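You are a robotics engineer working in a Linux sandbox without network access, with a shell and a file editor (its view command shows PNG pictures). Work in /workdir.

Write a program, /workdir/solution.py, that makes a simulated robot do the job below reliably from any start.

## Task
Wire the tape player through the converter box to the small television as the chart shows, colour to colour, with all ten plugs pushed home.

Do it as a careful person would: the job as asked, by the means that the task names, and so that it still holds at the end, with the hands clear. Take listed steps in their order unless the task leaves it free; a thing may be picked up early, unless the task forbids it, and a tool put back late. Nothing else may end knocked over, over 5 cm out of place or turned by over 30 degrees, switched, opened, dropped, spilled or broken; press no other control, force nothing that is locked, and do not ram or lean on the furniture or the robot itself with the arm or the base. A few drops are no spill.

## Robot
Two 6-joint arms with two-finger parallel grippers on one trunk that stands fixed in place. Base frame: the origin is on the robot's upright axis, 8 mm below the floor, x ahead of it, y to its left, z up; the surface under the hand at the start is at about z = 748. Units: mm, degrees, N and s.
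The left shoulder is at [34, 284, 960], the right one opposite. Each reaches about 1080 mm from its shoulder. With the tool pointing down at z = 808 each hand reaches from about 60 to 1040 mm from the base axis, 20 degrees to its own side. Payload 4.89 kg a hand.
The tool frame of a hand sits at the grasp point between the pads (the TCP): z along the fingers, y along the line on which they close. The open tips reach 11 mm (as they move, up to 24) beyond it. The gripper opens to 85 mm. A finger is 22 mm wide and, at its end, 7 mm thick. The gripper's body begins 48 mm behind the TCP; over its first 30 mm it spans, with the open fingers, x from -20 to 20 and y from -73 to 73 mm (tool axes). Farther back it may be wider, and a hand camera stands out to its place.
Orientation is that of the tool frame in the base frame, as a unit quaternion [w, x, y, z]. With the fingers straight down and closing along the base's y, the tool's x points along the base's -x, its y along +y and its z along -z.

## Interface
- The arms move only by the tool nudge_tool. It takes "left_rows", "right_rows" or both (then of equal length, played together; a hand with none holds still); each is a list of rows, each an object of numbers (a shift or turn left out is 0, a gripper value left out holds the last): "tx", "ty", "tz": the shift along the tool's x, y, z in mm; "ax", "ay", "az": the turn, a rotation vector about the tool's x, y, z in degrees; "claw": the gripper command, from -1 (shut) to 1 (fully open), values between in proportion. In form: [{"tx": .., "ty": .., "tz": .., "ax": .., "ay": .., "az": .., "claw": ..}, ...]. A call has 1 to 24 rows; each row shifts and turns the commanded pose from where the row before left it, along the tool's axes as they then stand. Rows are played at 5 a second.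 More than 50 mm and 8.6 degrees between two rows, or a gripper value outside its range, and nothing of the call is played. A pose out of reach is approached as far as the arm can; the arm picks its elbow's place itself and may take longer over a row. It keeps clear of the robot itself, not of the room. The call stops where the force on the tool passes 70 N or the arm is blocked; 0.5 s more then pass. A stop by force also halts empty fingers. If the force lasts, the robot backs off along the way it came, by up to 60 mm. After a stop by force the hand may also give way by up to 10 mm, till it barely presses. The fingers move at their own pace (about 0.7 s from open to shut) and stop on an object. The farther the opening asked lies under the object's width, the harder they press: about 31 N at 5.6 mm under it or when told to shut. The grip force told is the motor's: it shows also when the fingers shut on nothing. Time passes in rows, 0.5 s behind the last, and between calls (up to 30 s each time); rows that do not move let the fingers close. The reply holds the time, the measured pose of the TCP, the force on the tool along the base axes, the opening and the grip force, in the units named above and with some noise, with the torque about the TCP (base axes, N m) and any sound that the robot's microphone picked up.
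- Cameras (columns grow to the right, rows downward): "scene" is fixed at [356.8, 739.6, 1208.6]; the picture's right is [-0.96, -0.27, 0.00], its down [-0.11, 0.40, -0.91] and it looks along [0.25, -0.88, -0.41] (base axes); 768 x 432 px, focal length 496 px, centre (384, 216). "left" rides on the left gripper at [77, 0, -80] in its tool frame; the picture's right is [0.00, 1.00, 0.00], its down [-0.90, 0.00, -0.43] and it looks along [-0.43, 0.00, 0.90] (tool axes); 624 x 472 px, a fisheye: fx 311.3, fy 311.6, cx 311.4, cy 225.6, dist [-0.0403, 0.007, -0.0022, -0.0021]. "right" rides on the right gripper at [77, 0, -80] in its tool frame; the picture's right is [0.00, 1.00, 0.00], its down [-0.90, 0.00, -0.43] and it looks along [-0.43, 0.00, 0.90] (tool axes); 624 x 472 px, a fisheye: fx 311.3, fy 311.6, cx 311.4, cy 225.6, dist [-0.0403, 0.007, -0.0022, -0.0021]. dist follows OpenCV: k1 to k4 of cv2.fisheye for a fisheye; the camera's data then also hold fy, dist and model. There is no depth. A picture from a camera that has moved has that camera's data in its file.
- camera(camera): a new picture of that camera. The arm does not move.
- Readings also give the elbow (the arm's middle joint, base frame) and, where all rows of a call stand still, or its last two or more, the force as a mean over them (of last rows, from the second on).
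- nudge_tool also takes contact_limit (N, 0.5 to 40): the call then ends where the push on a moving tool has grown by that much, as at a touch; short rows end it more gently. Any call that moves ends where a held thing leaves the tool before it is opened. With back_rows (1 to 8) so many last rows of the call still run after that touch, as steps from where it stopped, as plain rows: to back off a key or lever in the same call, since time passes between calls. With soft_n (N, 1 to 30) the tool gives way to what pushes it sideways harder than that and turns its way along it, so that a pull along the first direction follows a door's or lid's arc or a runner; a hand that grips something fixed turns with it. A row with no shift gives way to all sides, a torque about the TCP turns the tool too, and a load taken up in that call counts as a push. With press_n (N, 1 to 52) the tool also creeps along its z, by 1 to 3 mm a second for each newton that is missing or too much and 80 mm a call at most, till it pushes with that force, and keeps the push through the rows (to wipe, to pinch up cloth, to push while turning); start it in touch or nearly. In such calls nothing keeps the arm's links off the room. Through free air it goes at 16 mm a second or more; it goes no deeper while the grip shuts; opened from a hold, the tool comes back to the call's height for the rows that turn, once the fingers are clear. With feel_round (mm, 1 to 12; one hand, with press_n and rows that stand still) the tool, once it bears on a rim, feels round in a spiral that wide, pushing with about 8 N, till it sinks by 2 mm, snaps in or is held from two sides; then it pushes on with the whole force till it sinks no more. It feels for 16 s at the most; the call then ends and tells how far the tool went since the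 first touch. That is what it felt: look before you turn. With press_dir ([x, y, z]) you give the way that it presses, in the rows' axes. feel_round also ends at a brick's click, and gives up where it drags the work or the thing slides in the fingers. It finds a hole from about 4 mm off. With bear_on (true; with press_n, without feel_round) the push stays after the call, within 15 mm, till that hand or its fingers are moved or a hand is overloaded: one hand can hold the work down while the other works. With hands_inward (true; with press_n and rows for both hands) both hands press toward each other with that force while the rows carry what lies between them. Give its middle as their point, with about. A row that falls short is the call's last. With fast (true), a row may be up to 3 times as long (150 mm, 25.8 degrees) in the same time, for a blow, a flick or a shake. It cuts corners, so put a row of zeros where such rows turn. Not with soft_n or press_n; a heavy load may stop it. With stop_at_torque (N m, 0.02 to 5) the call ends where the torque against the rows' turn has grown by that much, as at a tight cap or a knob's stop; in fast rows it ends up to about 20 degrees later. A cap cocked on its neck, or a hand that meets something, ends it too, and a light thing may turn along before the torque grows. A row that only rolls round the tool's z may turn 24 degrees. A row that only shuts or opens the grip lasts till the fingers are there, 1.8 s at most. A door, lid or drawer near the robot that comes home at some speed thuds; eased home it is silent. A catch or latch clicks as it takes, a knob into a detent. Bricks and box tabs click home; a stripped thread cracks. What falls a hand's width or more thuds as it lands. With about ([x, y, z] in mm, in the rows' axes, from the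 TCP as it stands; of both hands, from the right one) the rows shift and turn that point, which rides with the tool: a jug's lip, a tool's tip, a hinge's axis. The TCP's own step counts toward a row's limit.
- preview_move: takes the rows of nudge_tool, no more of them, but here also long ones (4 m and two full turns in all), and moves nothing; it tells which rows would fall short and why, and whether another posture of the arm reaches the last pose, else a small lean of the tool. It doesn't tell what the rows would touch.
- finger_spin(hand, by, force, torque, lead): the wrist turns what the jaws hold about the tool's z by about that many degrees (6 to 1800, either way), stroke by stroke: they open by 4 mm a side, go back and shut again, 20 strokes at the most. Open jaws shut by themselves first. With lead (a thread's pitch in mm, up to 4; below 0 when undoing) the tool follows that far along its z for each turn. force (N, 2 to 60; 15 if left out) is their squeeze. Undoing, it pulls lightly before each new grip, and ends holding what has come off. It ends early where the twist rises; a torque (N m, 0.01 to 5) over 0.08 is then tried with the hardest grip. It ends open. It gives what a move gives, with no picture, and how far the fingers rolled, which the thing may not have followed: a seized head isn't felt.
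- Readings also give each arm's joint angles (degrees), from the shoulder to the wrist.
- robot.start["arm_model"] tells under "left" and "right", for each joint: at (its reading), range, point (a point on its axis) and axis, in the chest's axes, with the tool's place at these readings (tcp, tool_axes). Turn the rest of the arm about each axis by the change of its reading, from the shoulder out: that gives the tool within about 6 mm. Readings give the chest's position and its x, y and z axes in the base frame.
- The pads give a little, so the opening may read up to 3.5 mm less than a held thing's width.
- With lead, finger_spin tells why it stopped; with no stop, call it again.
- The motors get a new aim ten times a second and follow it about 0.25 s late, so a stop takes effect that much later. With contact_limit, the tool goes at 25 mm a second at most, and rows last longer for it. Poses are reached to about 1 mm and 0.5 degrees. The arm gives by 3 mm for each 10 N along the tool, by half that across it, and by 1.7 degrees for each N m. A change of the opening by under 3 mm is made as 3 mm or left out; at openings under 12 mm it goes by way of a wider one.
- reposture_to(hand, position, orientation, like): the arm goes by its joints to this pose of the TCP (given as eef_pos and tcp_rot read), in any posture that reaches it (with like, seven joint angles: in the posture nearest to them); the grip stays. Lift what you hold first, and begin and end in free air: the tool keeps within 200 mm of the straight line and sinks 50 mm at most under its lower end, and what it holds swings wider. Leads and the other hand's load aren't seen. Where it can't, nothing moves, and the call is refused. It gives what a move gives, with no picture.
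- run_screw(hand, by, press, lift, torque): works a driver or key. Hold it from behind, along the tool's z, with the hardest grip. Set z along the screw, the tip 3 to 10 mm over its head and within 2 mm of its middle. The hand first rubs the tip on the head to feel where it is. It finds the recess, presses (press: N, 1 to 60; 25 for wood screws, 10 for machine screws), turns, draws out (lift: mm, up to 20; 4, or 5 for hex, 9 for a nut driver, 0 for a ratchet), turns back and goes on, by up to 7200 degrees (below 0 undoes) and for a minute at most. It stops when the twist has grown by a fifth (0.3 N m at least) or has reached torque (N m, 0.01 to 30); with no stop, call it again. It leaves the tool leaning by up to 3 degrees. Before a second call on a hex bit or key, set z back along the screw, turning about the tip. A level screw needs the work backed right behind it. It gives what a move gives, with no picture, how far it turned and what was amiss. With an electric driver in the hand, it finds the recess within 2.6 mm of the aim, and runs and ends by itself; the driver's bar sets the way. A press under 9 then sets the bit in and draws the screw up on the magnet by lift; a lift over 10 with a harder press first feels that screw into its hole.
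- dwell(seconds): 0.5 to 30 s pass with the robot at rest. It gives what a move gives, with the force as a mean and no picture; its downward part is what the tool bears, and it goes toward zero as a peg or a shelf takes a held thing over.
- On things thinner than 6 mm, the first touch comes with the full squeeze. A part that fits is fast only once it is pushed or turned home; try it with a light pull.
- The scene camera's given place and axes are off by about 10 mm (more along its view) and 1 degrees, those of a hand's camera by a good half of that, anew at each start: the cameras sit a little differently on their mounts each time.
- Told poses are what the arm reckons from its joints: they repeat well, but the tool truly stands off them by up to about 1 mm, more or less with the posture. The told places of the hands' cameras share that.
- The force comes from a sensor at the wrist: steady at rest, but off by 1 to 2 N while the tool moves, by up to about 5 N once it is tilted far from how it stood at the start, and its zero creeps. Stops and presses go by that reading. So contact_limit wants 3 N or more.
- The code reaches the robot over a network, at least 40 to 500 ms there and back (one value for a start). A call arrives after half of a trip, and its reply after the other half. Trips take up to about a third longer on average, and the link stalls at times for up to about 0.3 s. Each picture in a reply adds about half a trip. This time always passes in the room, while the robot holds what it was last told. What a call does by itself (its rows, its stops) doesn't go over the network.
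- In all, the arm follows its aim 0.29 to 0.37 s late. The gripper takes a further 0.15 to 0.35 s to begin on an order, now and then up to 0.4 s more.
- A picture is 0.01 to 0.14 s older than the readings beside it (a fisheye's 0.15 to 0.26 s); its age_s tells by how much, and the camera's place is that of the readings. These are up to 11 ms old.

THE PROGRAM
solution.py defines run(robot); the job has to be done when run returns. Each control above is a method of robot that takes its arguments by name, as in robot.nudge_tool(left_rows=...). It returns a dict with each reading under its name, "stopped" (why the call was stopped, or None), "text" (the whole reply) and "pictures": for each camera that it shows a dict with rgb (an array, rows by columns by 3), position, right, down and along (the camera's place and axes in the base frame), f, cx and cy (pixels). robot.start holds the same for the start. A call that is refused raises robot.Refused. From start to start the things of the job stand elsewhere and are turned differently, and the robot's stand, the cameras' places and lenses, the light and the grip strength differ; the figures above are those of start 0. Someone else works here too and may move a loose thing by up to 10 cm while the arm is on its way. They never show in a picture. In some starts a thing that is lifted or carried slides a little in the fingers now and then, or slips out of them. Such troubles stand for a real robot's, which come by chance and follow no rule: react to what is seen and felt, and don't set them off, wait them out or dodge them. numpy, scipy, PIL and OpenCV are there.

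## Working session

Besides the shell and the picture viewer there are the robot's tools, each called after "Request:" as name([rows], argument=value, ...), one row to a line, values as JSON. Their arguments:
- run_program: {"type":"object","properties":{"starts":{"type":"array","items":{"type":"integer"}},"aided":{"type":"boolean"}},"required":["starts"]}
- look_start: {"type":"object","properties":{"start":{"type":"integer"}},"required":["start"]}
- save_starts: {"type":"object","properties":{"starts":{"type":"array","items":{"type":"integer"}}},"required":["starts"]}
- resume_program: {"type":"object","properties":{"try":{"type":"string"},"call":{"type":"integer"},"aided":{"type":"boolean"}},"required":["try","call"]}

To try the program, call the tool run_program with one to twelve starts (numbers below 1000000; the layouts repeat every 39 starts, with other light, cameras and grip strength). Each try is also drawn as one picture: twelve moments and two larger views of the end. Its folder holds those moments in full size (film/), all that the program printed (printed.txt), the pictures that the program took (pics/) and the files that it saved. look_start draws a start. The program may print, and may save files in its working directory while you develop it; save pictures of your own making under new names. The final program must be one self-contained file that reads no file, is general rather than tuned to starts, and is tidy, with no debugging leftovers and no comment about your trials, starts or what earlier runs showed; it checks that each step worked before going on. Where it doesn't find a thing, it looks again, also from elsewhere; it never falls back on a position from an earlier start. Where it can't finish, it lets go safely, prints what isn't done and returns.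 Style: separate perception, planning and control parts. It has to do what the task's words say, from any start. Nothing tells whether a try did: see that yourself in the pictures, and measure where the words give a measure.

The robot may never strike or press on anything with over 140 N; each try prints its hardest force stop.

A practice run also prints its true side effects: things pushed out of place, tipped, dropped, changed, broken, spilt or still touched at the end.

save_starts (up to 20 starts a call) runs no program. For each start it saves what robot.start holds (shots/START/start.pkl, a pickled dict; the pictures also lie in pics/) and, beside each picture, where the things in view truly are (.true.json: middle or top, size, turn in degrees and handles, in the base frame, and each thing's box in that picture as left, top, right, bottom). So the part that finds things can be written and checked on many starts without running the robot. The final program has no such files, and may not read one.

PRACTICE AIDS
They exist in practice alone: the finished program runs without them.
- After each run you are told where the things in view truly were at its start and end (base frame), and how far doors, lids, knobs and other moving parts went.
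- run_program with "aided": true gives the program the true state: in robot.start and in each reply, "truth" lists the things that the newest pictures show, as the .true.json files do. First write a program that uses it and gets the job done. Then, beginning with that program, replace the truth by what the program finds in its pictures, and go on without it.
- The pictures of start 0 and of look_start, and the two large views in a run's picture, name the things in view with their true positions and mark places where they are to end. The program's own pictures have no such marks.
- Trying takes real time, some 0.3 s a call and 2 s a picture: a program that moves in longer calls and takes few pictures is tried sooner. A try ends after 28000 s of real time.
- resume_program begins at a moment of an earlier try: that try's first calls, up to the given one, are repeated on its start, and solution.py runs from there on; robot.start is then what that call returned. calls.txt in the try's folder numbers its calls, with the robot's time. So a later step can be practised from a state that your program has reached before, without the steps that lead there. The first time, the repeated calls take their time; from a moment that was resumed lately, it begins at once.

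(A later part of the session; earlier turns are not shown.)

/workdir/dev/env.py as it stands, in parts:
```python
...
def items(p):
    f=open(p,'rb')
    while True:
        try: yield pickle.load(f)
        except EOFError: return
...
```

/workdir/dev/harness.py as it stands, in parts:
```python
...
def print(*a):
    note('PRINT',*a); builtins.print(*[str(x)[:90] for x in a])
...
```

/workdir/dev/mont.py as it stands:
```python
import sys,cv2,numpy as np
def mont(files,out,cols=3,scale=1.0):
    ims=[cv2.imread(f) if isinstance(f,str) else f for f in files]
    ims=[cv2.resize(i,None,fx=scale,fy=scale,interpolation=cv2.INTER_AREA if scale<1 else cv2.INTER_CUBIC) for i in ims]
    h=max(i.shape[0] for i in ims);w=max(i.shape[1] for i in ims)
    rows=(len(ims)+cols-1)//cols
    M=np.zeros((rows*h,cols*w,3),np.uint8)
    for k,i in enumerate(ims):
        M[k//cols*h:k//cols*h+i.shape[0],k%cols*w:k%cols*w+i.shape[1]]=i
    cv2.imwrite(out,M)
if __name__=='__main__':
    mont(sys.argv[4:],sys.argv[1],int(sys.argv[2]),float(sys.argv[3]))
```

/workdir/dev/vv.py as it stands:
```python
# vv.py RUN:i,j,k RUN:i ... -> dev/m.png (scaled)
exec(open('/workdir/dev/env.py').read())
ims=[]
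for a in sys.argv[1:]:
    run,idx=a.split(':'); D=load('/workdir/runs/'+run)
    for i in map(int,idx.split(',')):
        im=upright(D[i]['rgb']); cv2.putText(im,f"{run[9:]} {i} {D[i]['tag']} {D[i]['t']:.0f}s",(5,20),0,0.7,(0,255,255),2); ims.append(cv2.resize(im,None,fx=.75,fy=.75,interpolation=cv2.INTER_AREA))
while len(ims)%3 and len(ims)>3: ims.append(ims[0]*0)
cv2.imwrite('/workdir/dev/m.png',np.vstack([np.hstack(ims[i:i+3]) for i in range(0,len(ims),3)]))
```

Request:
run_program(starts=[56,42,27,34,23,20,95,81,101,98,89,112], aided=true)

```text
start 56: the program ran to its end; ended at 915 s after 646 calls; force stops 0; side effects: none; picture: runs/016_start56/film.png
truly, at the start (base frame, mm): white audio lead middle [584.0, 252.0, 745.0]; white audio plug middle [698.0, 322.0, 748.0], turned -83.0 degrees; white audio plug middle [712.0, 212.0, 748.0], turned -83.0 degrees; yellow video lead middle [541.0, 44.0, 745.0]; yellow video plug middle [616.0, 156.0, 748.0], turned -58.0 degrees; yellow video plug middle [674.0, 62.0, 748.0], turned -58.0 degrees; red audio lead middle [572.0, -171.0, 745.0]; red audio plug middle [668.0, -78.0, 748.0], turned -70.0 degrees; red audio plug middle [705.0, -181.0, 748.0], turned -70.0 degrees; black picture lead middle [517.0, -219.0, 746.0]; black picture plug middle [626.0, -144.0, 748.0], turned -80.0 degrees; black picture plug middle [644.0, -253.0, 748.0], turned -81.0 degrees; grey power lead middle [493.0, -260.0, 744.0]; grey power plug middle [606.0, -191.0, 748.0], turned -83.0 degrees; grey power plug middle [619.0, -300.0, 748.0], turned -83.0 degrees; small television middle [845.0, -339.0, 841.0], turned -84.0 degrees
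truly, at the end (base frame, mm): white audio lead middle [641.0, 87.0, 763.0]; white audio plug middle [761.0, 181.0, 784.0], turned -88.0 degrees; white audio plug middle [750.0, -7.0, 784.0], turned -89.0 degrees; yellow video lead middle [658.0, 81.0, 758.0]; yellow video plug middle [760.0, 221.0, 784.0], turned -89.0 degrees; yellow video plug middle [751.0, -47.0, 784.0], turned -89.0 degrees; red audio lead middle [647.0, 62.0, 758.0]; red audio plug middle [762.0, 141.0, 784.0], turned -89.0 degrees; red audio plug middle [749.0, 33.0, 784.0], turned -89.0 degrees; black picture lead middle [641.0, -205.0, 762.0]; black picture plug middle [749.0, -102.0, 784.0], turned -88.0 degrees; black picture plug middle [755.0, -297.0, 784.0], turned -85.0 degrees; grey power lead middle [633.0, -210.0, 762.0]; grey power plug middle [751.0, -152.0, 783.0], turned -89.0 degrees; grey power plug middle [750.0, -248.0, 783.0], turned -84.0 degrees
All ten plugs are home.

start 42: the program ran to its end; ended at 1625 s after 946 calls; force stops 0; side effects: none; picture: runs/016_start42/film.png
truly, at the start (base frame, mm): white audio lead middle [591.0, 110.0, 740.0]; white audio plug middle [705.0, 174.0, 745.0], turned -81.0 degrees; white audio plug middle [722.0, 66.0, 745.0], turned -90.0 degrees; yellow video lead middle [674.0, 34.0, 744.0]; yellow video plug middle [803.0, 107.0, 745.0], turned -80.0 degrees; yellow video plug middle [785.0, -3.0, 746.0], turned -76.0 degrees; red audio lead middle [671.0, -82.0, 743.0]; red audio plug middle [784.0, -39.0, 745.0], turned -100.0 degrees; red audio plug middle [800.0, -146.0, 745.0], turned -98.0 degrees; black picture lead middle [672.0, -92.0, 744.0]; black picture plug middle [811.0, -130.0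, 745.0], turned -121.0 degrees; black picture plug middle [727.0, -187.0, 745.0], turned -112.0 degrees; grey power lead middle [561.0, -296.0, 741.0]; grey power plug middle [677.0, -234.0, 745.0], turned -86.0 degrees; grey power plug middle [684.0, -343.0, 745.0], turned -86.0 degrees; small television middle [909.0, -417.0, 838.0], turned -94.0 degrees
truly, at the end (base frame, mm): white audio lead middle [772.0, 56.0, 763.0]; white audio plug middle [896.0, 114.0, 781.0], turned -91.0 degrees; white audio plug middle [861.0, -67.0, 781.0], turned -95.0 degrees; yellow video lead middle [775.0, 33.0, 760.0]; yellow video plug middle [896.0, 154.0, 782.0], turned -90.0 degrees; yellow video plug middle [858.0, -107.0, 781.0], turned -95.0 degrees; red audio lead middle [765.0, 19.0, 755.0]; red audio plug middle [895.0, 74.0, 781.0], turned -91.0 degrees; red audio plug middle [865.0, -27.0, 781.0], turned -95.0 degrees; black picture lead middle [729.0, -244.0, 763.0]; black picture plug middle [850.0, -162.0, 781.0], turned -95.0 degrees; black picture plug middle [828.0, -361.0, 781.0], turned -95.0 degrees; grey power lead middle [722.0, -248.0, 760.0]; grey power plug middle [846.0, -211.0, 781.0], turned -96.0 degrees; grey power plug middle [831.0, -312.0, 782.0], turned -94.0 degrees
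yellow lead: stopped in row 3 (left hand): the force on the tool changed by as much as was
yellow lead: the fingers shut to 0 mm instead of 4 mm
yellow lead: the fingers shut to 1 mm instead of 4 mm
yellow lead: the fingers shut to 3 mm instead of 12 mm
All ten plugs are home.

start 27: the program ran to its end; ended at 941 s after 652 calls; force stops 0; side effects: none; picture: runs/016_start27/film.png
truly, at the start (base frame, mm): white audio lead middle [615.0, 324.0, 750.0]; white audio plug middle [737.0, 377.0, 754.0], turned -90.0 degrees; white audio plug middle [737.0, 266.0, 754.0], turned -92.0 degrees; yellow video lead middle [622.0, 201.0, 750.0]; yellow video plug middle [756.0, 221.0, 754.0], turned -105.0 degrees; yellow video plug middle [724.0, 116.0, 754.0], turned -106.0 degrees; red audio lead middle [564.0, -15.0, 751.0]; red audio plug middle [691.0, 26.0, 754.0], turned -97.0 degrees; red audio plug middle [679.0, -82.0, 754.0], turned -96.0 degrees; black picture lead middle [600.0, -100.0, 750.0]; black picture plug middle [709.0, -27.0, 753.0], turned -81.0 degrees; black picture plug middle [728.0, -135.0, 753.0], turned -80.0 degrees; grey power lead middle [489.0, -163.0, 748.0]; grey power plug middle [618.0, -192.0, 754.0], turned -125.0 degrees; grey power plug middle [550.0, -278.0, 753.0], turned -129.0 degrees; small television middle [826.0, -352.0, 846.0], turned -93.0 degrees
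truly, at the end (base frame, mm): white audio lead middle [668.0, 99.0, 769.0]; white audio plug middle [789.0, 186.0, 790.0], turned -91.0 degrees; white audio plug middle [779.0, 8.0, 789.0], turned -92.0 degrees; yellow video lead middle [679.0, 101.0, 768.0]; yellow video plug middle [790.0, 226.0, 789.0], turned -91.0 degrees; yellow video plug middle [777.0, -31.0, 789.0], turned -92.0 degrees; red audio lead middle [665.0, 97.0, 766.0]; red audio plug middle [788.0, 146.0, 789.0], turned -91.0 degrees; red audio plug middle [780.0, 48.0, 789.0], turned -92.0 degrees; black picture lead middle [649.0, -181.0, 768.0]; black picture plug middle [773.0, -87.0, 789.0], turned -92.0 degrees; black picture plug middle [744.0, -297.0, 789.0], turned -94.0 degrees; grey power lead middle [644.0, -174.0, 768.0]; grey power plug middle [772.0, -136.0, 789.0], turned -92.0 degrees; grey power plug middle [747.0, -247.0, 790.0], turned -93.0 degrees; small television middle [826.0, -352.0, 846.0], turned -93.0 degrees
All ten plugs are home.

start 34: the program ran to its end; ended at 1920 s after 1157 calls; force stops 1, the hardest at 70 N; side effects: none; picture: runs/016_start34/film.png
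truly, at the start (base frame, mm): white audio lead middle [596.0, 393.0, 738.0]; white audio plug middle [730.0, 389.0, 742.0], turned -116.0 degrees; white audio plug middle [682.0, 290.0, 742.0], turned -116.0 degrees; yellow video lead middle [649.0, 209.0, 738.0]; yellow video plug middle [781.0, 235.0, 742.0], turned -103.0 degrees; yellow video plug middle [756.0, 128.0, 742.0], turned -103.0 degrees; red audio lead middle [576.0, 20.0, 738.0]; red audio plug middle [696.0, 79.0, 742.0], turned -88.0 degrees; red audio plug middle [700.0, -31.0, 742.0], turned -88.0 degrees; black picture lead middle [583.0, -120.0, 739.0]; black picture plug middle [712.0, -108.0, 742.0], turned -106.0 degrees; black picture plug middle [680.0, -213.0, 742.0], turned -110.0 degrees; grey power lead middle [484.0, -163.0, 737.0]; grey power plug middle [610.0, -125.0, 742.0], turned -100.0 degrees; grey power plug middle [596.0, -234.0, 742.0], turned -97.0 degrees; small television middle [834.0, -330.0, 835.0], turned -98.0 degrees
truly, at the end (base frame, mm): white audio lead middle [684.0, 130.0, 757.0]; white audio plug middle [809.0, 209.0, 778.0], turned -96.0 degrees; white audio plug middle [790.0, 30.0, 778.0], turned -96.0 degrees; yellow video lead middle [696.0, 131.0, 756.0]; yellow video plug middle [813.0, 249.0, 778.0], turned -96.0 degrees; yellow video plug middle [786.0, -9.0, 778.0], turned -96.0 degrees; red audio lead middle [681.0, 129.0, 754.0]; red audio plug middle [805.0, 170.0, 778.0], turned -96.0 degrees; red audio plug middle [794.0, 70.0, 778.0], turned -96.0 degrees; black picture lead middle [693.0, -162.0, 757.0]; black picture plug middle [777.0, -64.0, 778.0], turned -95.0 degrees; black picture plug middle [824.0, -273.0, 777.0], turned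 -115.0 degrees; grey power lead middle [696.0, -165.0, 756.0]; grey power plug middle [772.0, -113.0, 777.0], turned -96.0 degrees; grey power plug middle [843.0, -226.0, 777.0], turned -116.0 degrees
grey lead: the grey plug in the television isn't home
grey lead: the grey plug in the television isn't home
grey lead: the grey plug in the television isn't home
grey lead: the grey plug in the television has to be put in again
grey lead: stopped in row 15 (right hand): the arm was blocked (forearm on something outsi
grey lead: the fingers shut to 0 mm instead of 4 mm
grey lead: the lead can't be gripped where it lies
grey lead: the fingers shut to 0 mm instead of 4 mm
grey lead: no loose plug was found
grey lead: the fingers shut to 0 mm instead of 4 mm
grey lead: the fingers shut to 0 mm instead of 17 mm
grey lead: the plug isn't where it was seen
grey lead: no loose plug was found
Not done: grey plug in the television

start 23: the program ran to its end; ended at 1286 s after 725 calls; force stops 0; side effects: none; picture: runs/016_start23/film.png
truly, at the start (base frame, mm): white audio lead middle [569.0, 154.0, 741.0]; white audio plug middle [698.0, 188.0, 747.0], turned -99.0 degrees; white audio plug middle [681.0, 81.0, 747.0], turned -99.0 degrees; yellow video lead middle [655.0, -5.0, 744.0]; yellow video plug middle [787.0, 20.0, 747.0], turned -104.0 degrees; yellow video plug middle [761.0, -87.0, 747.0], turned -104.0 degrees; red audio lead middle [697.0, -15.0, 748.0]; red audio plug middle [815.0, -43.0, 747.0], turned -117.0 degrees; red audio plug middle [765.0, -141.0, 747.0], turned -117.0 degrees; black picture lead middle [559.0, -147.0, 742.0]; black picture plug middle [675.0, -84.0, 747.0], turned -86.0 degrees; black picture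 plug middle [682.0, -194.0, 747.0], turned -86.0 degrees; grey power lead middle [672.0, -481.0, 744.0]; grey power plug middle [766.0, -388.0, 747.0], turned -70.0 degrees; grey power plug middle [803.0, -492.0, 747.0], turned -70.0 degrees; small television middle [929.0, -413.0, 840.0], turned -94.0 degrees
truly, at the end (base frame, mm): white audio lead middle [750.0, 53.0, 765.0]; white audio plug middle [881.0, 134.0, 783.0], turned -94.0 degrees; white audio plug middle [849.0, -47.0, 783.0], turned -94.0 degrees; yellow video lead middle [762.0, 53.0, 762.0]; yellow video plug middle [884.0, 173.0, 783.0], turned -93.0 degrees; yellow video plug middle [847.0, -87.0, 783.0], turned -94.0 degrees; red audio lead middle [752.0, 77.0, 762.0]; red audio plug middle [879.0, 93.0, 783.0], turned -93.0 degrees; red audio plug middle [852.0, -7.0, 783.0], turned -93.0 degrees; black picture lead middle [735.0, -249.0, 760.0]; black picture plug middle [840.0, -142.0, 783.0], turned -93.0 degrees; black picture plug middle [848.0, -357.0, 783.0], turned -94.0 degrees; grey power lead middle [728.0, -247.0, 762.0]; grey power plug middle [838.0, -192.0, 782.0], turned -94.0 degrees; grey power plug middle [851.0, -308.0, 784.0], turned -94.0 degrees
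white lead: the fingers came down on something
All ten plugs are home.

start 20: the program ran to its end; ended at 1057 s after 735 calls; force stops 0; side effects: none; picture: runs/016_start20/film.png
truly, at the start (base frame, mm): white audio lead middle [568.0, 197.0, 735.0]; white audio plug middle [691.0, 246.0, 739.0], turned -92.0 degrees; white audio plug middle [688.0, 136.0, 740.0], turned -94.0 degrees; yellow video lead middle [666.0, 164.0, 736.0]; yellow video plug middle [791.0, 214.0, 739.0], turned -93.0 degrees; yellow video plug middle [786.0, 104.0, 739.0], turned -93.0 degrees; red audio lead middle [674.0, -32.0, 736.0]; red audio plug middle [781.0, 49.0, 739.0], turned -77.0 degrees; red audio plug middle [805.0, -59.0, 739.0], turned -77.0 degrees; black picture lead middle [672.0, -92.0, 737.0]; black picture plug middle [777.0, -13.0, 739.0], turned -77.0 degrees; black picture plug middle [800.0, -120.0, 739.0], turned -79.0 degrees; grey power lead middle [630.0, -277.0, 736.0]; grey power plug middle [762.0, -266.0, 739.0], turned -110.0 degrees; grey power plug middle [724.0, -369.0, 739.0], turned -110.0 degrees; small television middle [963.0, -339.0, 832.0], turned -91.0 degrees
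truly, at the end (base frame, mm): white audio lead middle [736.0, 100.0, 754.0]; white audio plug middle [859.0, 203.0, 775.0], turned -82.0 degrees; white audio plug middle [844.0, 17.0, 775.0], turned -87.0 degrees; yellow video lead middle [747.0, 107.0, 752.0]; yellow video plug middle [853.0, 242.0, 775.0], turned -82.0 degrees; yellow video plug middle [846.0, -23.0, 775.0], turned -87.0 degrees; red audio lead middle [737.0, 103.0, 759.0]; red audio plug middle [864.0, 163.0, 775.0], turned -82.0 degrees; red audio plug middle [842.0, 57.0, 775.0], turned -87.0 degrees; black picture lead middle [757.0, -167.0, 757.0]; black picture plug middle [846.0, -78.0, 775.0], turned -87.0 degrees; black picture plug middle [879.0, -286.0, 775.0], turned -94.0 degrees; grey power lead middle [748.0, -191.0, 756.0]; grey power plug middle [849.0, -128.0, 775.0], turned -87.0 degrees; grey power plug middle [881.0, -237.0, 776.0], turned -91.0 degrees
grey lead: the plug has slipped out of the fingers
white lead: another cord hangs on the plug
All ten plugs are home.

start 95: the program ran to its end; ended at 1055 s after 715 calls; force stops 0; side effects: none; picture: runs/016_start95/film.png
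truly, at the start (base frame, mm): white audio lead middle [584.0, 251.0, 740.0]; white audio plug middle [698.0, 321.0, 743.0], turned -83.0 degrees; white audio plug middle [712.0, 212.0, 743.0], turned -83.0 degrees; yellow video lead middle [541.0, 44.0, 740.0]; yellow video plug middle [616.0, 156.0, 743.0], turned -58.0 degrees; yellow video plug middle [674.0, 62.0, 743.0], turned -58.0 degrees; red audio lead middle [572.0, -171.0, 740.0]; red audio plug middle [668.0, -78.0, 743.0], turned -70.0 degrees; red audio plug middle [705.0, -181.0, 743.0], turned -70.0 degrees; black picture lead middle [517.0, -219.0, 741.0]; black picture plug middle [626.0, -144.0, 743.0], turned -80.0 degrees; black picture plug middle [644.0, -253.0, 743.0], turned -81.0 degrees; grey power lead middle [493.0, -260.0, 740.0]; grey power plug middle [606.0, -191.0, 743.0], turned -83.0 degrees; grey power plug middle [619.0, -300.0, 743.0], turned -83.0 degrees; small television middle [845.0, -339.0, 836.0], turned -84.0 degrees
truly, at the end (base frame, mm): white audio lead middle [641.0, 86.0, 758.0]; white audio plug middle [761.0, 181.0, 779.0], turned -88.0 degrees; white audio plug middle [750.0, -7.0, 779.0], turned -89.0 degrees; yellow video lead middle [658.0, 81.0, 753.0]; yellow video plug middle [760.0, 221.0, 779.0], turned -89.0 degrees; yellow video plug middle [751.0, -47.0, 779.0], turned -89.0 degrees; red audio lead middle [646.0, 62.0, 753.0]; red audio plug middle [762.0, 141.0, 779.0], turned -89.0 degrees; red audio plug middle [749.0, 33.0, 779.0], turned -89.0 degrees; black picture lead middle [641.0, -205.0, 758.0]; black picture plug middle [749.0, -102.0, 780.0], turned -88.0 degrees; black picture plug middle [755.0, -297.0, 779.0], turned -85.0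 degrees; grey power lead middle [633.0, -208.0, 759.0]; grey power plug middle [750.0, -152.0, 780.0], turned -89.0 degrees; grey power plug middle [750.0, -248.0, 779.0], turned -84.0 degrees
All ten plugs are home.

start 81: the program ran to its end; ended at 1134 s after 747 calls; force stops 0; side effects: none; picture: runs/016_start81/film.png
truly, at the start (base frame, mm): white audio lead middle [591.0, 110.0, 746.0]; white audio plug middle [705.0, 174.0, 752.0], turned -81.0 degrees; white audio plug middle [722.0, 66.0, 752.0], turned -90.0 degrees; yellow video lead middle [674.0, 34.0, 750.0]; yellow video plug middle [803.0, 107.0, 752.0], turned -80.0 degrees; yellow video plug middle [785.0, -3.0, 752.0], turned -76.0 degrees; red audio lead middle [671.0, -82.0, 749.0]; red audio plug middle [784.0, -39.0, 752.0], turned -100.0 degrees; red audio plug middle [800.0, -146.0, 752.0], turned -98.0 degrees; black picture lead middle [672.0, -92.0, 750.0]; black picture plug middle [811.0, -130.0, 751.0], turned -121.0 degrees; black picture plug middle [727.0, -187.0, 751.0], turned -112.0 degrees; grey power lead middle [561.0, -296.0, 747.0]; grey power plug middle [677.0, -234.0, 752.0], turned -86.0 degrees; grey power plug middle [684.0, -343.0, 751.0], turned -86.0 degrees; small television middle [909.0, -417.0, 844.0], turned -94.0 degrees
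truly, at the end (base frame, mm): white audio lead middle [763.0, 33.0, 769.0]; white audio plug middle [896.0, 114.0, 788.0], turned -90.0 degrees; white audio plug middle [861.0, -67.0, 787.0], turned -95.0 degrees; yellow video lead middle [775.0, 35.0, 764.0]; yellow video plug middle [897.0, 154.0, 787.0], turned -90.0 degrees; yellow video plug middle [858.0, -107.0, 787.0], turned -95.0 degrees; red audio lead middle [768.0, 30.0, 758.0]; red audio plug middle [896.0, 74.0, 787.0], turned -91.0 degrees; red audio plug middle [865.0, -27.0, 787.0], turned -95.0 degrees; black picture lead middle [729.0, -245.0, 769.0]; black picture plug middle [850.0, -162.0, 787.0], turned -94.0 degrees; black picture plug middle [828.0, -361.0, 787.0], turned -95.0 degrees; grey power lead middle [722.0, -248.0, 767.0]; grey power plug middle [846.0, -211.0, 787.0], turned -96.0 degrees; grey power plug middle [831.0, -312.0, 788.0], turned -94.0 degrees
red lead: the fingers came down on something
yellow lead: the fingers shut to 0 mm instead of 12 mm
All ten plugs are home.

start 101: the program ran to its end; ended at 1021 s after 683 calls; force stops 0; side effects: none; picture: runs/016_start101/film.png
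truly, at the start (base frame, mm): white audio lead middle [569.0, 154.0, 745.0]; white audio plug middle [698.0, 188.0, 751.0], turned -99.0 degrees; white audio plug middle [681.0, 81.0, 751.0], turned -99.0 degrees; yellow video lead middle [655.0, -5.0, 747.0]; yellow video plug middle [787.0, 20.0, 751.0], turned -104.0 degrees; yellow video plug middle [761.0, -87.0, 751.0], turned -104.0 degrees; red audio lead middle [697.0, -15.0, 751.0]; red audio plug middle [815.0, -43.0, 751.0], turned -117.0 degrees; red audio plug middle [765.0, -141.0, 751.0], turned -117.0 degrees; black picture lead middle [559.0, -147.0, 746.0]; black picture plug middle [675.0, -84.0, 751.0], turned -86.0 degrees; black picture plug middle [682.0, -194.0, 751.0], turned -86.0 degrees; grey power lead middle [672.0, -481.0, 747.0]; grey power plug middle [766.0, -388.0, 751.0], turned -70.0 degrees; grey power plug middle [803.0, -492.0, 751.0], turned -70.0 degrees
truly, at the end (base frame, mm): white audio lead middle [752.0, 53.0, 769.0]; white audio plug middle [887.0, 130.0, 787.0], turned -92.0 degrees; white audio plug middle [849.0, -47.0, 787.0], turned -94.0 degrees; yellow video lead middle [765.0, 52.0, 765.0]; yellow video plug middle [889.0, 170.0, 787.0], turned -92.0 degrees; yellow video plug middle [847.0, -87.0, 787.0], turned -94.0 degrees; red audio lead middle [758.0, 82.0, 767.0]; red audio plug middle [886.0, 90.0, 786.0], turned -92.0 degrees; red audio plug middle [852.0, -7.0, 786.0], turned -94.0 degrees; black picture lead middle [735.0, -250.0, 764.0]; black picture plug middle [841.0, -142.0, 787.0], turned -93.0 degrees; black picture plug middle [848.0, -357.0, 786.0], turned -95.0 degrees; grey power lead middle [728.0, -246.0, 765.0]; grey power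 plug middle [838.0, -192.0, 786.0], turned -94.0 degrees; grey power plug middle [851.0, -308.0, 787.0], turned -94.0 degrees
All ten plugs are home.

start 98: the program ran to its end; ended at 1241 s after 715 calls; force stops 0; side effects: none; picture: runs/016_start98/film.png
truly, at the start (base frame, mm): white audio lead middle [568.0, 197.0, 745.0]; white audio plug middle [691.0, 246.0, 749.0], turned -92.0 degrees; white audio plug middle [688.0, 136.0, 749.0], turned -94.0 degrees; yellow video lead middle [666.0, 164.0, 745.0]; yellow video plug middle [791.0, 214.0, 749.0], turned -93.0 degrees; yellow video plug middle [786.0, 104.0, 749.0], turned -93.0 degrees; red audio lead middle [674.0, -32.0, 745.0]; red audio plug middle [781.0, 49.0, 749.0], turned -77.0 degrees; red audio plug middle [805.0, -59.0, 749.0], turned -77.0 degrees; black picture lead middle [672.0, -92.0, 746.0]; black picture plug middle [777.0, -13.0, 748.0], turned -77.0 degrees; black picture plug middle [800.0, -120.0, 748.0], turned -79.0 degrees; grey power lead middle [630.0, -277.0, 745.0]; grey power plug middle [762.0, -266.0, 749.0], turned -110.0 degrees; grey power plug middle [724.0, -369.0, 748.0], turned -110.0 degrees; small television middle [963.0, -339.0, 841.0], turned -91.0 degrees
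truly, at the end (base frame, mm): white audio lead middle [737.0, 101.0, 764.0]; white audio plug middle [860.0, 202.0, 785.0], turned -82.0 degrees; white audio plug middle [844.0, 17.0, 784.0], turned -87.0 degrees; yellow video lead middle [747.0, 108.0, 762.0]; yellow video plug middle [854.0, 242.0, 784.0], turned -82.0 degrees; yellow video plug middle [846.0, -23.0, 784.0], turned -87.0 degrees; red audio lead middle [737.0, 105.0, 766.0]; red audio plug middle [865.0, 163.0, 784.0], turned -82.0 degrees; red audio plug middle [842.0, 57.0, 784.0], turned -87.0 degrees; black picture lead middle [758.0, -166.0, 766.0]; black picture plug middle [846.0, -78.0, 784.0], turned -87.0 degrees; black picture plug middle [879.0, -287.0, 784.0], turned -94.0 degrees; grey power lead middle [748.0, -190.0, 764.0]; grey power plug middle [849.0, -128.0, 784.0], turned -87.0 degrees; grey power plug middle [881.0, -237.0, 785.0], turned -91.0 degrees
white lead: the lead is held back
All ten plugs are home.

start 89: the program ran to its end; ended at 1150 s after 864 calls; force stops 0; side effects: none; picture: runs/016_start89/film.png
truly, at the start (base frame, mm): white audio lead middle [611.0, 281.0, 745.0]; white audio plug middle [730.0, 349.0, 747.0], turned -84.0 degrees; white audio plug middle [734.0, 240.0, 747.0], turned -83.0 degrees; yellow video lead middle [609.0, 194.0, 744.0]; yellow video plug middle [743.0, 195.0, 747.0], turned -113.0 degrees; yellow video plug middle [699.0, 94.0, 747.0], turned -114.0 degrees; red audio lead middle [628.0, 48.0, 744.0]; red audio plug middle [760.0, 25.0, 747.0], turned -124.0 degrees; red audio plug middle [699.0, -66.0, 747.0], turned -124.0 degrees; black picture lead middle [605.0, -167.0, 744.0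]; black picture plug middle [731.0, -129.0, 747.0], turned -98.0 degrees; black picture plug middle [716.0, -238.0, 747.0], turned -98.0 degrees; grey power lead middle [632.0, -280.0, 744.0]; grey power plug middle [773.0, -288.0, 747.0], turned -128.0 degrees; grey power plug middle [705.0, -375.0, 747.0], turned -128.0 degrees; small television middle [889.0, -350.0, 840.0], turned -94.0 degrees
truly, at the end (base frame, mm): white audio lead middle [728.0, 105.0, 764.0]; white audio plug middle [859.0, 187.0, 783.0], turned -88.0 degrees; white audio plug middle [829.0, 10.0, 783.0], turned -94.0 degrees; yellow video lead middle [737.0, 104.0, 762.0]; yellow video plug middle [857.0, 227.0, 783.0], turned -87.0 degrees; yellow video plug middle [826.0, -30.0, 783.0], turned -94.0 degrees; red audio lead middle [727.0, 96.0, 760.0]; red audio plug middle [861.0, 147.0, 783.0], turned -87.0 degrees; red audio plug middle [831.0, 49.0, 783.0], turned -93.0 degrees; black picture lead middle [704.0, -184.0, 762.0]; black picture plug middle [820.0, -85.0, 784.0], turned -93.0 degrees; black picture plug middle [807.0, -294.0, 782.0], turned -94.0 degrees; grey power lead middle [698.0, -204.0, 762.0]; grey power plug middle [817.0, -135.0, 782.0], turned -94.0 degrees; grey power plug middle [810.0, -245.0, 784.0], turned -94.0 degrees
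black lead: the plug doesn't find its socket
All ten plugs are home.

start 112: the program ran to its end; ended at 998 s after 673 calls; force stops 0; side effects: none; picture: runs/016_start112/film.png
truly, at the start (base frame, mm): white audio lead middle [596.0, 393.0, 735.0]; white audio plug middle [730.0, 389.0, 738.0], turned -116.0 degrees; white audio plug middle [682.0, 290.0, 738.0], turned -116.0 degrees; yellow video lead middle [649.0, 209.0, 735.0]; yellow video plug middle [781.0, 235.0, 738.0], turned -103.0 degrees; yellow video plug middle [756.0, 128.0, 738.0], turned -103.0 degrees; red audio lead middle [576.0, 20.0, 735.0]; red audio plug middle [696.0, 79.0, 738.0], turned -88.0 degrees; red audio plug middle [700.0, -31.0, 738.0], turned -88.0 degrees; black picture lead middle [583.0, -120.0, 736.0]; black picture plug middle [712.0, -108.0, 738.0], turned -106.0 degrees; black picture plug middle [680.0, -213.0, 738.0], turned -110.0 degrees; grey power lead middle [484.0, -163.0, 733.0]; grey power plug middle [610.0, -125.0, 738.0], turned -100.0 degrees; grey power plug middle [596.0, -234.0, 738.0], turned -97.0 degrees; tape player middle [951.0, 295.0, 777.0], turned -96.0 degrees
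truly, at the end (base frame, mm): white audio lead middle [684.0, 130.0, 754.0]; white audio plug middle [809.0, 209.0, 774.0], turned -96.0 degrees; white audio plug middle [790.0, 30.0, 774.0], turned -96.0 degrees; yellow video lead middle [696.0, 131.0, 752.0]; yellow video plug middle [813.0, 249.0, 774.0], turned -96.0 degrees; yellow video plug middle [786.0, -9.0, 774.0], turned -96.0 degrees; red audio lead middle [681.0, 129.0, 750.0]; red audio plug middle [805.0, 170.0, 774.0], turned -96.0 degrees; red audio plug middle [794.0, 70.0, 774.0], turned -96.0 degrees; black picture lead middle [662.0, -149.0, 755.0]; black picture plug middle [778.0, -64.0, 774.0], turned -96.0 degrees; black picture plug middle [769.0, -264.0, 774.0], turned -103.0 degrees; grey power lead middle [660.0, -150.0, 754.0]; grey power plug middle [773.0, -113.0, 774.0], turned -97.0 degrees; grey power plug middle [779.0, -216.0, 775.0], turned -102.0 degrees
All ten plugs are home.
```

```bash
cd /workdir && W=190 dev/lg 016_start34 '=====|held|push |HAUL|lead:|Check|PULL|gripped|grasp|mouth|brace|confirm|seat|lift' | sed -n '14,90p'
```

```text
[187s v40] held 0.97 nose [-0.1 -0.4 0.2] TRUE [0.7 0.9 -0.6] pitch -0 nose [0.7 -0.6 -0.7]
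[187s v40] seat margin 9.917924155137104
[212s v41] push 0 0 home 14.0 TRUE [0.6 0.6 -0.4] pitch -0 nose [0.6 0.8 -0.4]
[226s v42] ===== black plug in the television right
[233s v44] mouth 0.81 [-0.4 0.14 -0.11] -0.1
[244s v48] grasp open 37 snags 0 cost -2 tilt 31 entry None cord 27 tries 1
[256s v50] gripped 21.1 [-0.16 -0.42 -0.37]
[256s v50] lift back 0 0
[269s v52] held 0.96 nose [0.4 -0.1 0.3] TRUE [-0.1 -0. 0.2] pitch 0 nose [-0.1 -0.1 0.3]
[269s v52] seat margin 10.538352667753514
[288s v52] braced [0.16 -0.77 -0.62] [0.01 1.37 -15.62] [1.41 2.19 34.27]
[303s v53] push 0 0 home 8.9 TRUE [-0.4 -0.1 -0.1] pitch -2 nose [-0.4 -0. -0.8]
[320s v54] ===== black plug in the converter right
[327s v56] mouth 1.0 [0.05 -0.09 -0.05] 0.0
[337s v60] grasp open 37 snags 0 cost -2 tilt 15 entry None cord 25 tries 1
[350s v62] gripped 20.8 [-0.73 0.69 -0.42]
[350s v62] lift back 0 0
[363s v64] held 0.98 nose [0.2 -0.1 0.1] TRUE [-0.1 0.1 0.9] pitch -1 nose [-0.1 0. 0.4]
[363s v64] seat margin 6.915935578659344
[386s v65] push 0 0 home 9.3 TRUE [-0.8 -0.2 -0.2] pitch -1 nose [-0.8 -0.2 -0.7]
[394s v66] ===== grey plug in the converter right
[400s v68] mouth 1.0 [0.06 -0.28 0.04] 0.0
[411s v72] grasp open 28 snags 12 cost 28 tilt 3 entry [12. 0. 0.] cord 25 tries 1
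[428s v74] gripped 12.5 [-1.07 0.4 -2.49]
[428s v74] lift back 0 8
[441s v76] held 0.95 nose [1. 0.1 0.8] TRUE [3.3 0.3 0.1] pitch -1 nose [3.3 0.7 -0.3]
[441s v76] seat margin 1.6280109375550538
[464s v77] push 0 0 home 7.3 TRUE [1.6 -0.4 -0.7] pitch -1 nose [1.6 -0.3 -1.2]
[472s v78] ===== grey plug in the television right
[478s v80] mouth 0.68 [0.12 -0.25 0.01] -0.1
[489s v84] grasp open 33 snags 0 cost -2 tilt 31 entry None cord 29 tries 1
[504s v86] gripped 16.8 [0.03 -0.24 -0.26]
[504s v86] lift back 0 0
[518s v88] held 0.97 nose [0.1 -0.1 0.4] TRUE [-0.5 -0.3 -0.6] pitch -1 nose [-0.5 -0.4 -0.9]
[518s v88] seat margin 10.333133651323184
[537s v88] braced [0.16 -0.62 -0.77] [1.5 1.74 -17.33] [-1.04 3.72 34.27]
[550s v89] push 0 0 rim 3.2 TRUE [-0.1 -0.3 -0.5] pitch -1 nose [-0.1 -0.2 -0.8]
[570s v90] push 0 1.5 firm 3.4 TRUE [2.9 -0.2 -0.7] pitch -4 nose [2.8 0. -2.4]
[588s v92] mouth 0.6 None -0.2
[594s v94] confirm grey plug in the television empty False 0.98 [-4.8 -0.9 -1.4] usb [767 -219 778] y-9 p0 s0.00 err[5.3 0.8 1.6] -1 -4
[616s v94] braced [0.16 -0.62 -0.77] [-0.24 0.31 -17.23] [-0.12 2.1 34.33]
[640s v95] push behind firm 9.3 3.2 usb [767 -219 778] y-9 p0 s0.00 err[0.9 0.1 3.8] 0 -11
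[654s v95] PRINT grey lead: the grey plug in the television isn't home
[658s v97] mouth 0.62 None -0.3
[664s v99] confirm grey plug in the television empty False 0.96 [-5.1 -2.8 -1.4] usb [771 -219 778] y-9 p0 s0.00 err[5.5 2.1 1.5] -5 -5
[688s v99] braced [0.16 -0.62 -0.77] [-0.37 0.56 -17.03] [-0.59 4.13 34.38]
[712s v100] push behind firm 9.5 3.5 usb [771 -219 778] y-9 p0 s0.00 err[1.2 0.8 3.8] -3 -12
[727s v100] PRINT grey lead: the grey plug in the television isn't home
[732s v102] mouth 0.61 None -0.4
[737s v104] confirm grey plug in the television empty False 0.95 [-5.4 3.4 -1.8] usb [776 -220 778] y-9 p0 s0.00 err[6.6 -1.9 2.3] 9 -6
[760s v104] braced [0.17 -0.62 -0.77] [-0.04 0.07 -17.23] [-1.14 3.22 34.47]
[791s v105] push behind yielding 13.9 3.2 usb [776 -220 778] y-9 p0 s0.00 err[-5.6 -3.6 2.4] 8 -4
[806s v105] PRINT grey lead: the grey plug in the television isn't home
[811s v107] mouth 0.57 None -1.1
[817s v109] confirm grey plug in the television empty False 0.96 [-2.7 2.4 -0.8] usb [785 -221 778] y-10 p0 s0.00 err[3.3 -1.9 1.8] 6 -3
[826s v110] PULL OUT 16.8
[834s v110] PRINT grey lead: the grey plug in the television has to be put in again
[836s v111] ===== grey plug in the television right
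[842s v113] mouth 0.2 None 0.7
[852s v116] mouth 0.56 None 0.1
[867s v120] grasp None cord 29 tries 1
[867s v120] HAUL open 20.0 snags 0 cost 6 tilt 3 entry None [-74.08 3.62 10.95] by [-76.05 -15.87 0.] [2.47 -0. 47.11]
[880s v122] gripped 2.9 [0.35 0.04 -0.44]
[907s v126] PRINT grey lead: stopped in row 15 (right hand): the arm was blocked (forearm on something outside); the commanded pose is now the measured one
[913s v127] ===== yellow plug in the converter left
[919s v129] mouth 1.0 [0.13 -0.1 -0.01] 0.0
[930s v133] grasp open 28 snags 0 cost -2 tilt 14 entry None cord 25 tries 1
[943s v135] gripped 12.5 [0.08 -0.49 0.11]
[943s v135] lift back 0 859
[959s v137] held 0.95 nose [0.1 -0.4 0.2] TRUE [1. 0.1 -0.6] pitch -0 nose [1. -0.3 -0.6]
[959s v137] seat margin 9.83288298727205
[981s v138] push 0 0 home 13.1 TRUE [1.4 0.7 -0.8] pitch 1 nose [1.4 0.9 -0.4]
[989s v139] ===== yellow plug in the player left
[995s v141] mouth 0.84 [-0.07 0.12 0.02] 0.1
[1006s v145] grasp open 28 snags 0 cost -2 tilt 14 entry None cord 24 tries 1
[1018s v147] gripped 12.5 [-0.07 0.6 0.11]
[1018s v147] lift back 0 0
```

```bash
cd /workdir && sed -n '/^\[537s v88\] braced/,/^\[654s/p' runs/016_start34/log.txt | tr -s ' ' | cut -c1-120 | head -90; python dev/vv.py 016_start34:78,79,88,89,92,94
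```

```text
[537s v88] braced [ 0.16 -0.62 -0.77] [ 1.5 1.74 -17.33] [-1.04 3.72 34.27]
[543s v88] cmd 2.5 [-1.9 -0.6 -0. ] [ 0.2 -0.7 -0.8] 
[544s v88] cmd 2.5 [-0.1 -0.4 -0.1] [-1. 0.2 1.9] 
[546s v88] cmd 2.5 [ 1.3 -0.6 0.3] [-3.6 -0.3 1.2] 
[547s v88] cmd 2.5 [ 2.7 -0.1 0.2] [-9. -0.5 2. ] 
[548s v88] cmd 1.4 [ 2.8 -0.1 0.3] [-11.3 0.4 1.9] 
[549s v88] cmd 1.4 [ 3.2 -0. 0.7] [-13.6 -0.1 1. ] 
[550s v88] eased [ 3.8 -0.1 0.5] [0.5 0.3 0.3]
[550s v89] push 0 0 rim 3.2 TRUE [-0.1 -0.3 -0.5] pitch -1 nose [-0.1 -0.2 -0.8]
[557s v89] cmd 2.5 [-3.2 -0.2 0.6] [-0.3 0.2 0.6] 
[558s v89] cmd 2.5 [-1.5 0.3 0.2] [-4.3 0.2 2.1] 
[559s v89] cmd 2.5 [-0.6 0.1 0.5] [-7.5 0.7 2.5] 
[560s v89] cmd 2.5 [0.2 0.3 0.8] [-12.4 -0.8 0.8] 
[561s v89] cmd 1.4 [1.4 0.4 0.6] [-12.7 -0.3 1.3] 
[562s v89] cmd 1.4 [1.8 0.2 0.6] [-17.3 0.3 2. ] 
[563s v89] cmd 1.4 [1.8 0.2 0.5] [-18.8 -1.9 2.1] 
[564s v89] cmd 1.4 [2.6 0.1 0.9] [-22.6 -0.8 1.1] 
[565s v89] cmd 1.4 [2.7 0.1 1. ] [-27. -0.1 1.4] 
[566s v89] cmd 1.4 [3.1 0.3 1.3] [-30.5 -1.7 1. ] 
[568s v89] cmd 1.4 [3.2 0.3 1.4] [-34.6 -1.3 1.8] 
[569s v89] cmd 1.4 [3.4 0.3 1.5] [-36.5 -0.3 0.9] 
[570s v89] eased [3.4 0.3 1.5] [-7.2 -0.6 -1.1]
[570s v90] push 0 1.5 firm 3.4 TRUE [ 2.9 -0.2 -0.7] pitch -4 nose [ 2.8 0. -2.4]
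[574s v90] SHORT left [-1.8 2.2 28. ] ["left joints allow a turn about the tool's z of"]
[588s v92] mouth 0.6 None -0.2
[594s v94] confirm grey plug in the television empty False 0.98 [-4.8 -0.9 -1.4] usb [ 767 -219 778] y-9 p0 s0.00 err[5.
[613s v94] STOP stopped in row 9 (left hand): the force on the tool changed by as much as was asked; the commanded pose 
[613s v94] SHORT left [ -0.36 0.29 -14.17] ["left joints allow a turn about the tool's z of", 'stopped in row 9 (left ha
[616s v94] braced [ 0.16 -0.62 -0.77] [ -0.24 0.31 -17.23] [-0.12 2.1 34.33]
[620s v94] cmd 2.5 [ 0.9 0. -0.7] [-10.1 -1.1 1.2] 
[622s v94] cmd 1.4 [ 1.7 0.3 -0.5] [-12.7 -1. 0.8] 
[622s v94] cmd 1.4 [ 2.4 -0. -0.1] [-15.8 -0.4 0.2] 
[624s v94] cmd 1.4 [ 2.8 0. -1. ] [-17.7 0.2 0.5] 
[625s v94] cmd 1.4 [ 3.1 -0. -1. ] [-18.5 0.5 0.1] 
[626s v94] cmd 1.4 [ 3.7 0.1 -1.2] [-21.3 -0.3 0.7] 
[627s v94] cmd 1.4 [ 4.1 0. -1.4] [-23.7 0.6 0.8] 
[628s v94] cmd 1.4 [ 4.1 0. -1.7] [-28.1 -1.2 0.3] 
[629s v94] cmd 1.4 [ 4.3 0. -2.1] [-30.7 -0.3 0.3] 
[630s v94] cmd 1.4 [ 4.6 0.2 -2.4] [-33.2 0.4 0.4] 
[631s v94] cmd 1.4 [ 6.9 0.5 -1.2] [-34.8 0.5 1.8] 
[632s v94] cmd 1.4 [ 7.1 0.6 -1.1] [-37.2 1. 1.7] 
[634s v94] cmd 1.4 [ 7.3 0.7 -1.1] [-40.8 -0.3 2.2] 
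[634s v94] SHORT right [14.44 -3.38 3.41] ['left_still pressing with', "right joints allow a turn about the tool's z of"
[634s v94] cmd 1.4 [ 7.3 0.7 -1. ] [-43.7 0.5 0.4] 
[636s v94] SHORT right [15.52 -3.58 3.42] ['left_still pressing with', "right joints allow a turn about the tool's z of"
[636s v94] cmd 1.4 [ 7.6 0.8 -1. ] [-47.8 -1. 0.9] 
[637s v94] SHORT right [15.37 -4.11 2.02] ['left_still pressing with', "right joints allow a turn about the tool's z of"
[637s v94] cmd 1.4 [9.1 1.1 0.6] [-49.7 0.9 4.2] 
[638s v94] SHORT right [15.6 -3.94 2.97] ['left_still pressing with', "right joints allow a turn about the tool's z of"]
[638s v94] cmd 0.3 [9.2 1.1 0.7] [-47.1 1.3 0.8] 
[639s v94] SHORT right [16.94 -3.93 3.07] ['left_still pressing with', "right joints allow a turn about the tool's z of"
[639s v94] cmd 1.4 [9.3 1.2 0.8] [-51.2 -0.5 1.4] 
[640s v94] eased [8.6 1. 0.7] [-13.5 1.1 1.1]
[640s v95] push behind firm 9.3 3.2 usb [ 767 -219 778] y-9 p0 s0.00 err[0.9 0.1 3.8] 0 -11
[644s v95] SHORT left [-2. 1.6 28.6] ["left joints allow a turn about the tool's z of"]
[654s v95] PRINT grey lead: the grey plug in the television isn't home
```

View /workdir/dev/m.png

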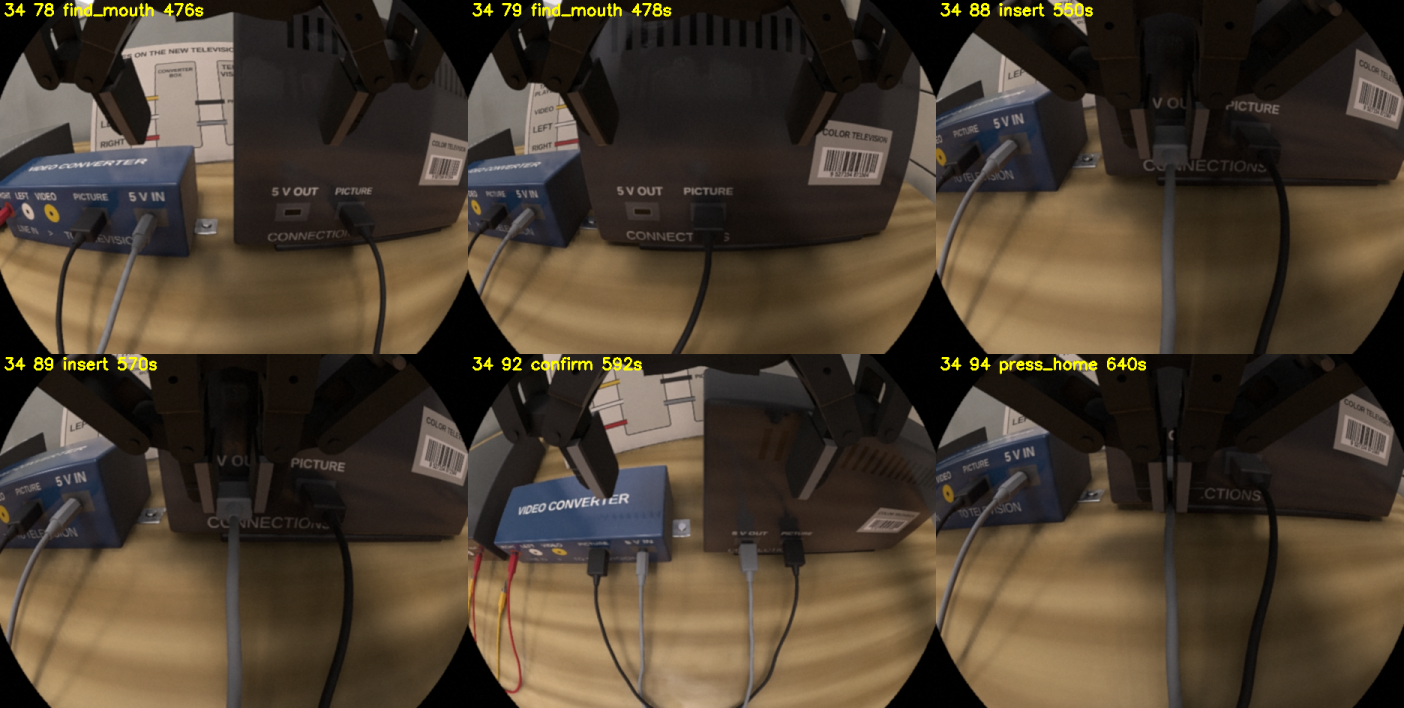

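```bash
cd /workdir && cat > dev/t34.py <<'EOF'
exec(open('/workdir/dev/env.py').read())
last=None
for i,d in enumerate(items('runs/'+sys.argv[1]+'/views.pkl')):
    for t in d['truth'] or []:
        if 'plug' in t['name'] and 'size' in t and round(t['size'][0])==int(sys.argv[2]):
            s=(tuple(np.round(t['centre'])),round(t['yaw']),round(t['tilt']))
            if last is None: print(t)
            if s!=last and i<int(sys.argv[3]): print(i,d['tag'],t['centre'],t['yaw'],t['tilt'],{k:v for k,v in t.items() if k not in('centre','yaw','tilt','name','size','box')})
            last=s
EOF
python dev/t34.py 016_start34 17 125 | cut -c1-330; grep -h -B14 "push 0 0" runs/016_start112/log.txt | tr -s ' ' | cut -c1-100 | sed -n '76,92p'
```

```text
{'name': 'grey power plug', 'centre': [596.0, -234.0, 742.0], 'size': [17.0, 12.0, 47.0], 'yaw': -97.0, 'tilt': 90, 'foot_top_z': [736.0, 748.0]}
0 measure_desk [596.0, -234.0, 742.0] -97.0 90 {'foot_top_z': [736.0, 748.0]}
74 inspect [596.0, -233.0, 742.0] -101.0 90 {'foot_top_z': [736.0, 748.0]}
76 insert [599.0, -236.0, 742.0] -131.0 90 {'foot_top_z': [736.0, 748.0]}
86 inspect [656.0, -196.0, 807.0] -99.0 59 {'foot_top_z': [790.0, 824.0]}
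87 inspect [668.0, -214.0, 806.0] -99.0 59 {'foot_top_z': [789.0, 823.0]}
88 insert [760.0, -219.0, 778.0] -98.0 89 {'foot_top_z': [772.0, 785.0]}
89 insert [762.0, -219.0, 780.0] -98.0 84 {'foot_top_z': [771.0, 788.0]}
90 find_mouth [761.0, -219.0, 776.0] -98.0 94 {'foot_top_z': [769.0, 784.0]}
94 press_home [766.0, -219.0, 774.0] -99.0 101 {'foot_top_z': [764.0, 784.0]}
95 find_mouth [765.0, -221.0, 776.0] -94.0 95 {'foot_top_z': [768.0, 784.0]}
99 press_home [770.0, -220.0, 774.0] -96.0 102 {'foot_top_z': [763.0, 784.0]}
100 find_mouth [770.0, -216.0, 775.0] -108.0 96 {'foot_top_z': [767.0, 784.0]}
104 press_home [782.0, -218.0, 776.0] -107.0 94 {'foot_top_z': [768.0, 784.0]}
105 find_mouth [782.0, -218.0, 776.0] -106.0 93 {'foot_top_z': [769.0, 784.0]}
109 pull_out [782.0, -219.0, 777.0] -103.0 93 {'foot_top_z': [769.0, 784.0]}
110 find_plugs [743.0, -214.0, 776.0] -97.0 94 {'foot_top_z': [769.0, 784.0]}
111 find_mouth [754.0, -211.0, 776.0] -99.0 93 {'foot_top_z': [769.0, 784.0]}
112 find_mouth [743.0, -261.0, 776.0] -95.0 93 {'foot_top_z': [769.0, 784.0]}
113 find_device [729.0, -266.0, 777.0] -92.0 93 {'foot_top_z': [769.0, 784.0]}
116 examine [805.0, -239.0, 776.0] -111.0 93 {'foot_top_z': [769.0, 784.0]}
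117 examine [805.0, -239.0, 777.0] -111.0 93 {'foot_top_z': [769.0, 784.0]}
122 haul [792.0, -239.0, 777.0] -103.0 92 {'foot_top_z': [770.0, 784.0]}
[442s v76] cmd 1.4 [ 9.5 0.8 -0.2] [-33.1 -0.2 0.6] 
[443s v76] cmd 1.4 [ 9.9 1. -0.2] [-37.9 -0.8 1.4] 
[444s v76] eased [ 9.8 1. -0.3] [-9.4 -0. 1.4]
[444s v77] push 0 0 firm 9.9 TRUE [-4.1 -0.9 3.3] pitch -8 nose [-4.3 0.5 -0.1]
--
[555s v96] SHORT left [ 1.94 2.11 -15.01] ["left joints allow a turn about the tool's z of", 'stoppe
[559s v96] braced [ 0.17 -0.62 -0.77] [ -2.54 -1.51 -16.29] [-4.53 0.31 34.18]
[565s v96] cmd 2.5 [-2.1 -0.3 -0.5] [-0.2 0.3 -0.1] 
[566s v96] cmd 2.5 [-0.3 0. 0.3] [-1.5 0.3 2.2] 
[567s v96] cmd 2.5 [ 0.8 -0.1 0.5] [-5.4 0.2 1.5] 
[568s v96] cmd 2.5 [1.9 0.2 0.7] [-9.2 0.7 2.3] 
[569s v96] cmd 1.4 [3. 0. 0.8] [-11.5 -1.6 2.5] 
[570s v96] cmd 1.4 [ 3.6 -0.2 0.8] [-13.7 -0.1 0.5] 
[571s v96] cmd 1.4 [ 3.7 -0.2 0.9] [-15.6 0. 0.7] 
[572s v96] cmd 1.4 [ 6. -0. 1.1] [-14.5 -0.5 1. ] 
[573s v96] HEARD snap
[573s v96] cmd 1.4 [ 8.4 -0.2 0.7] [-12. 0.3 0.6] snap
```

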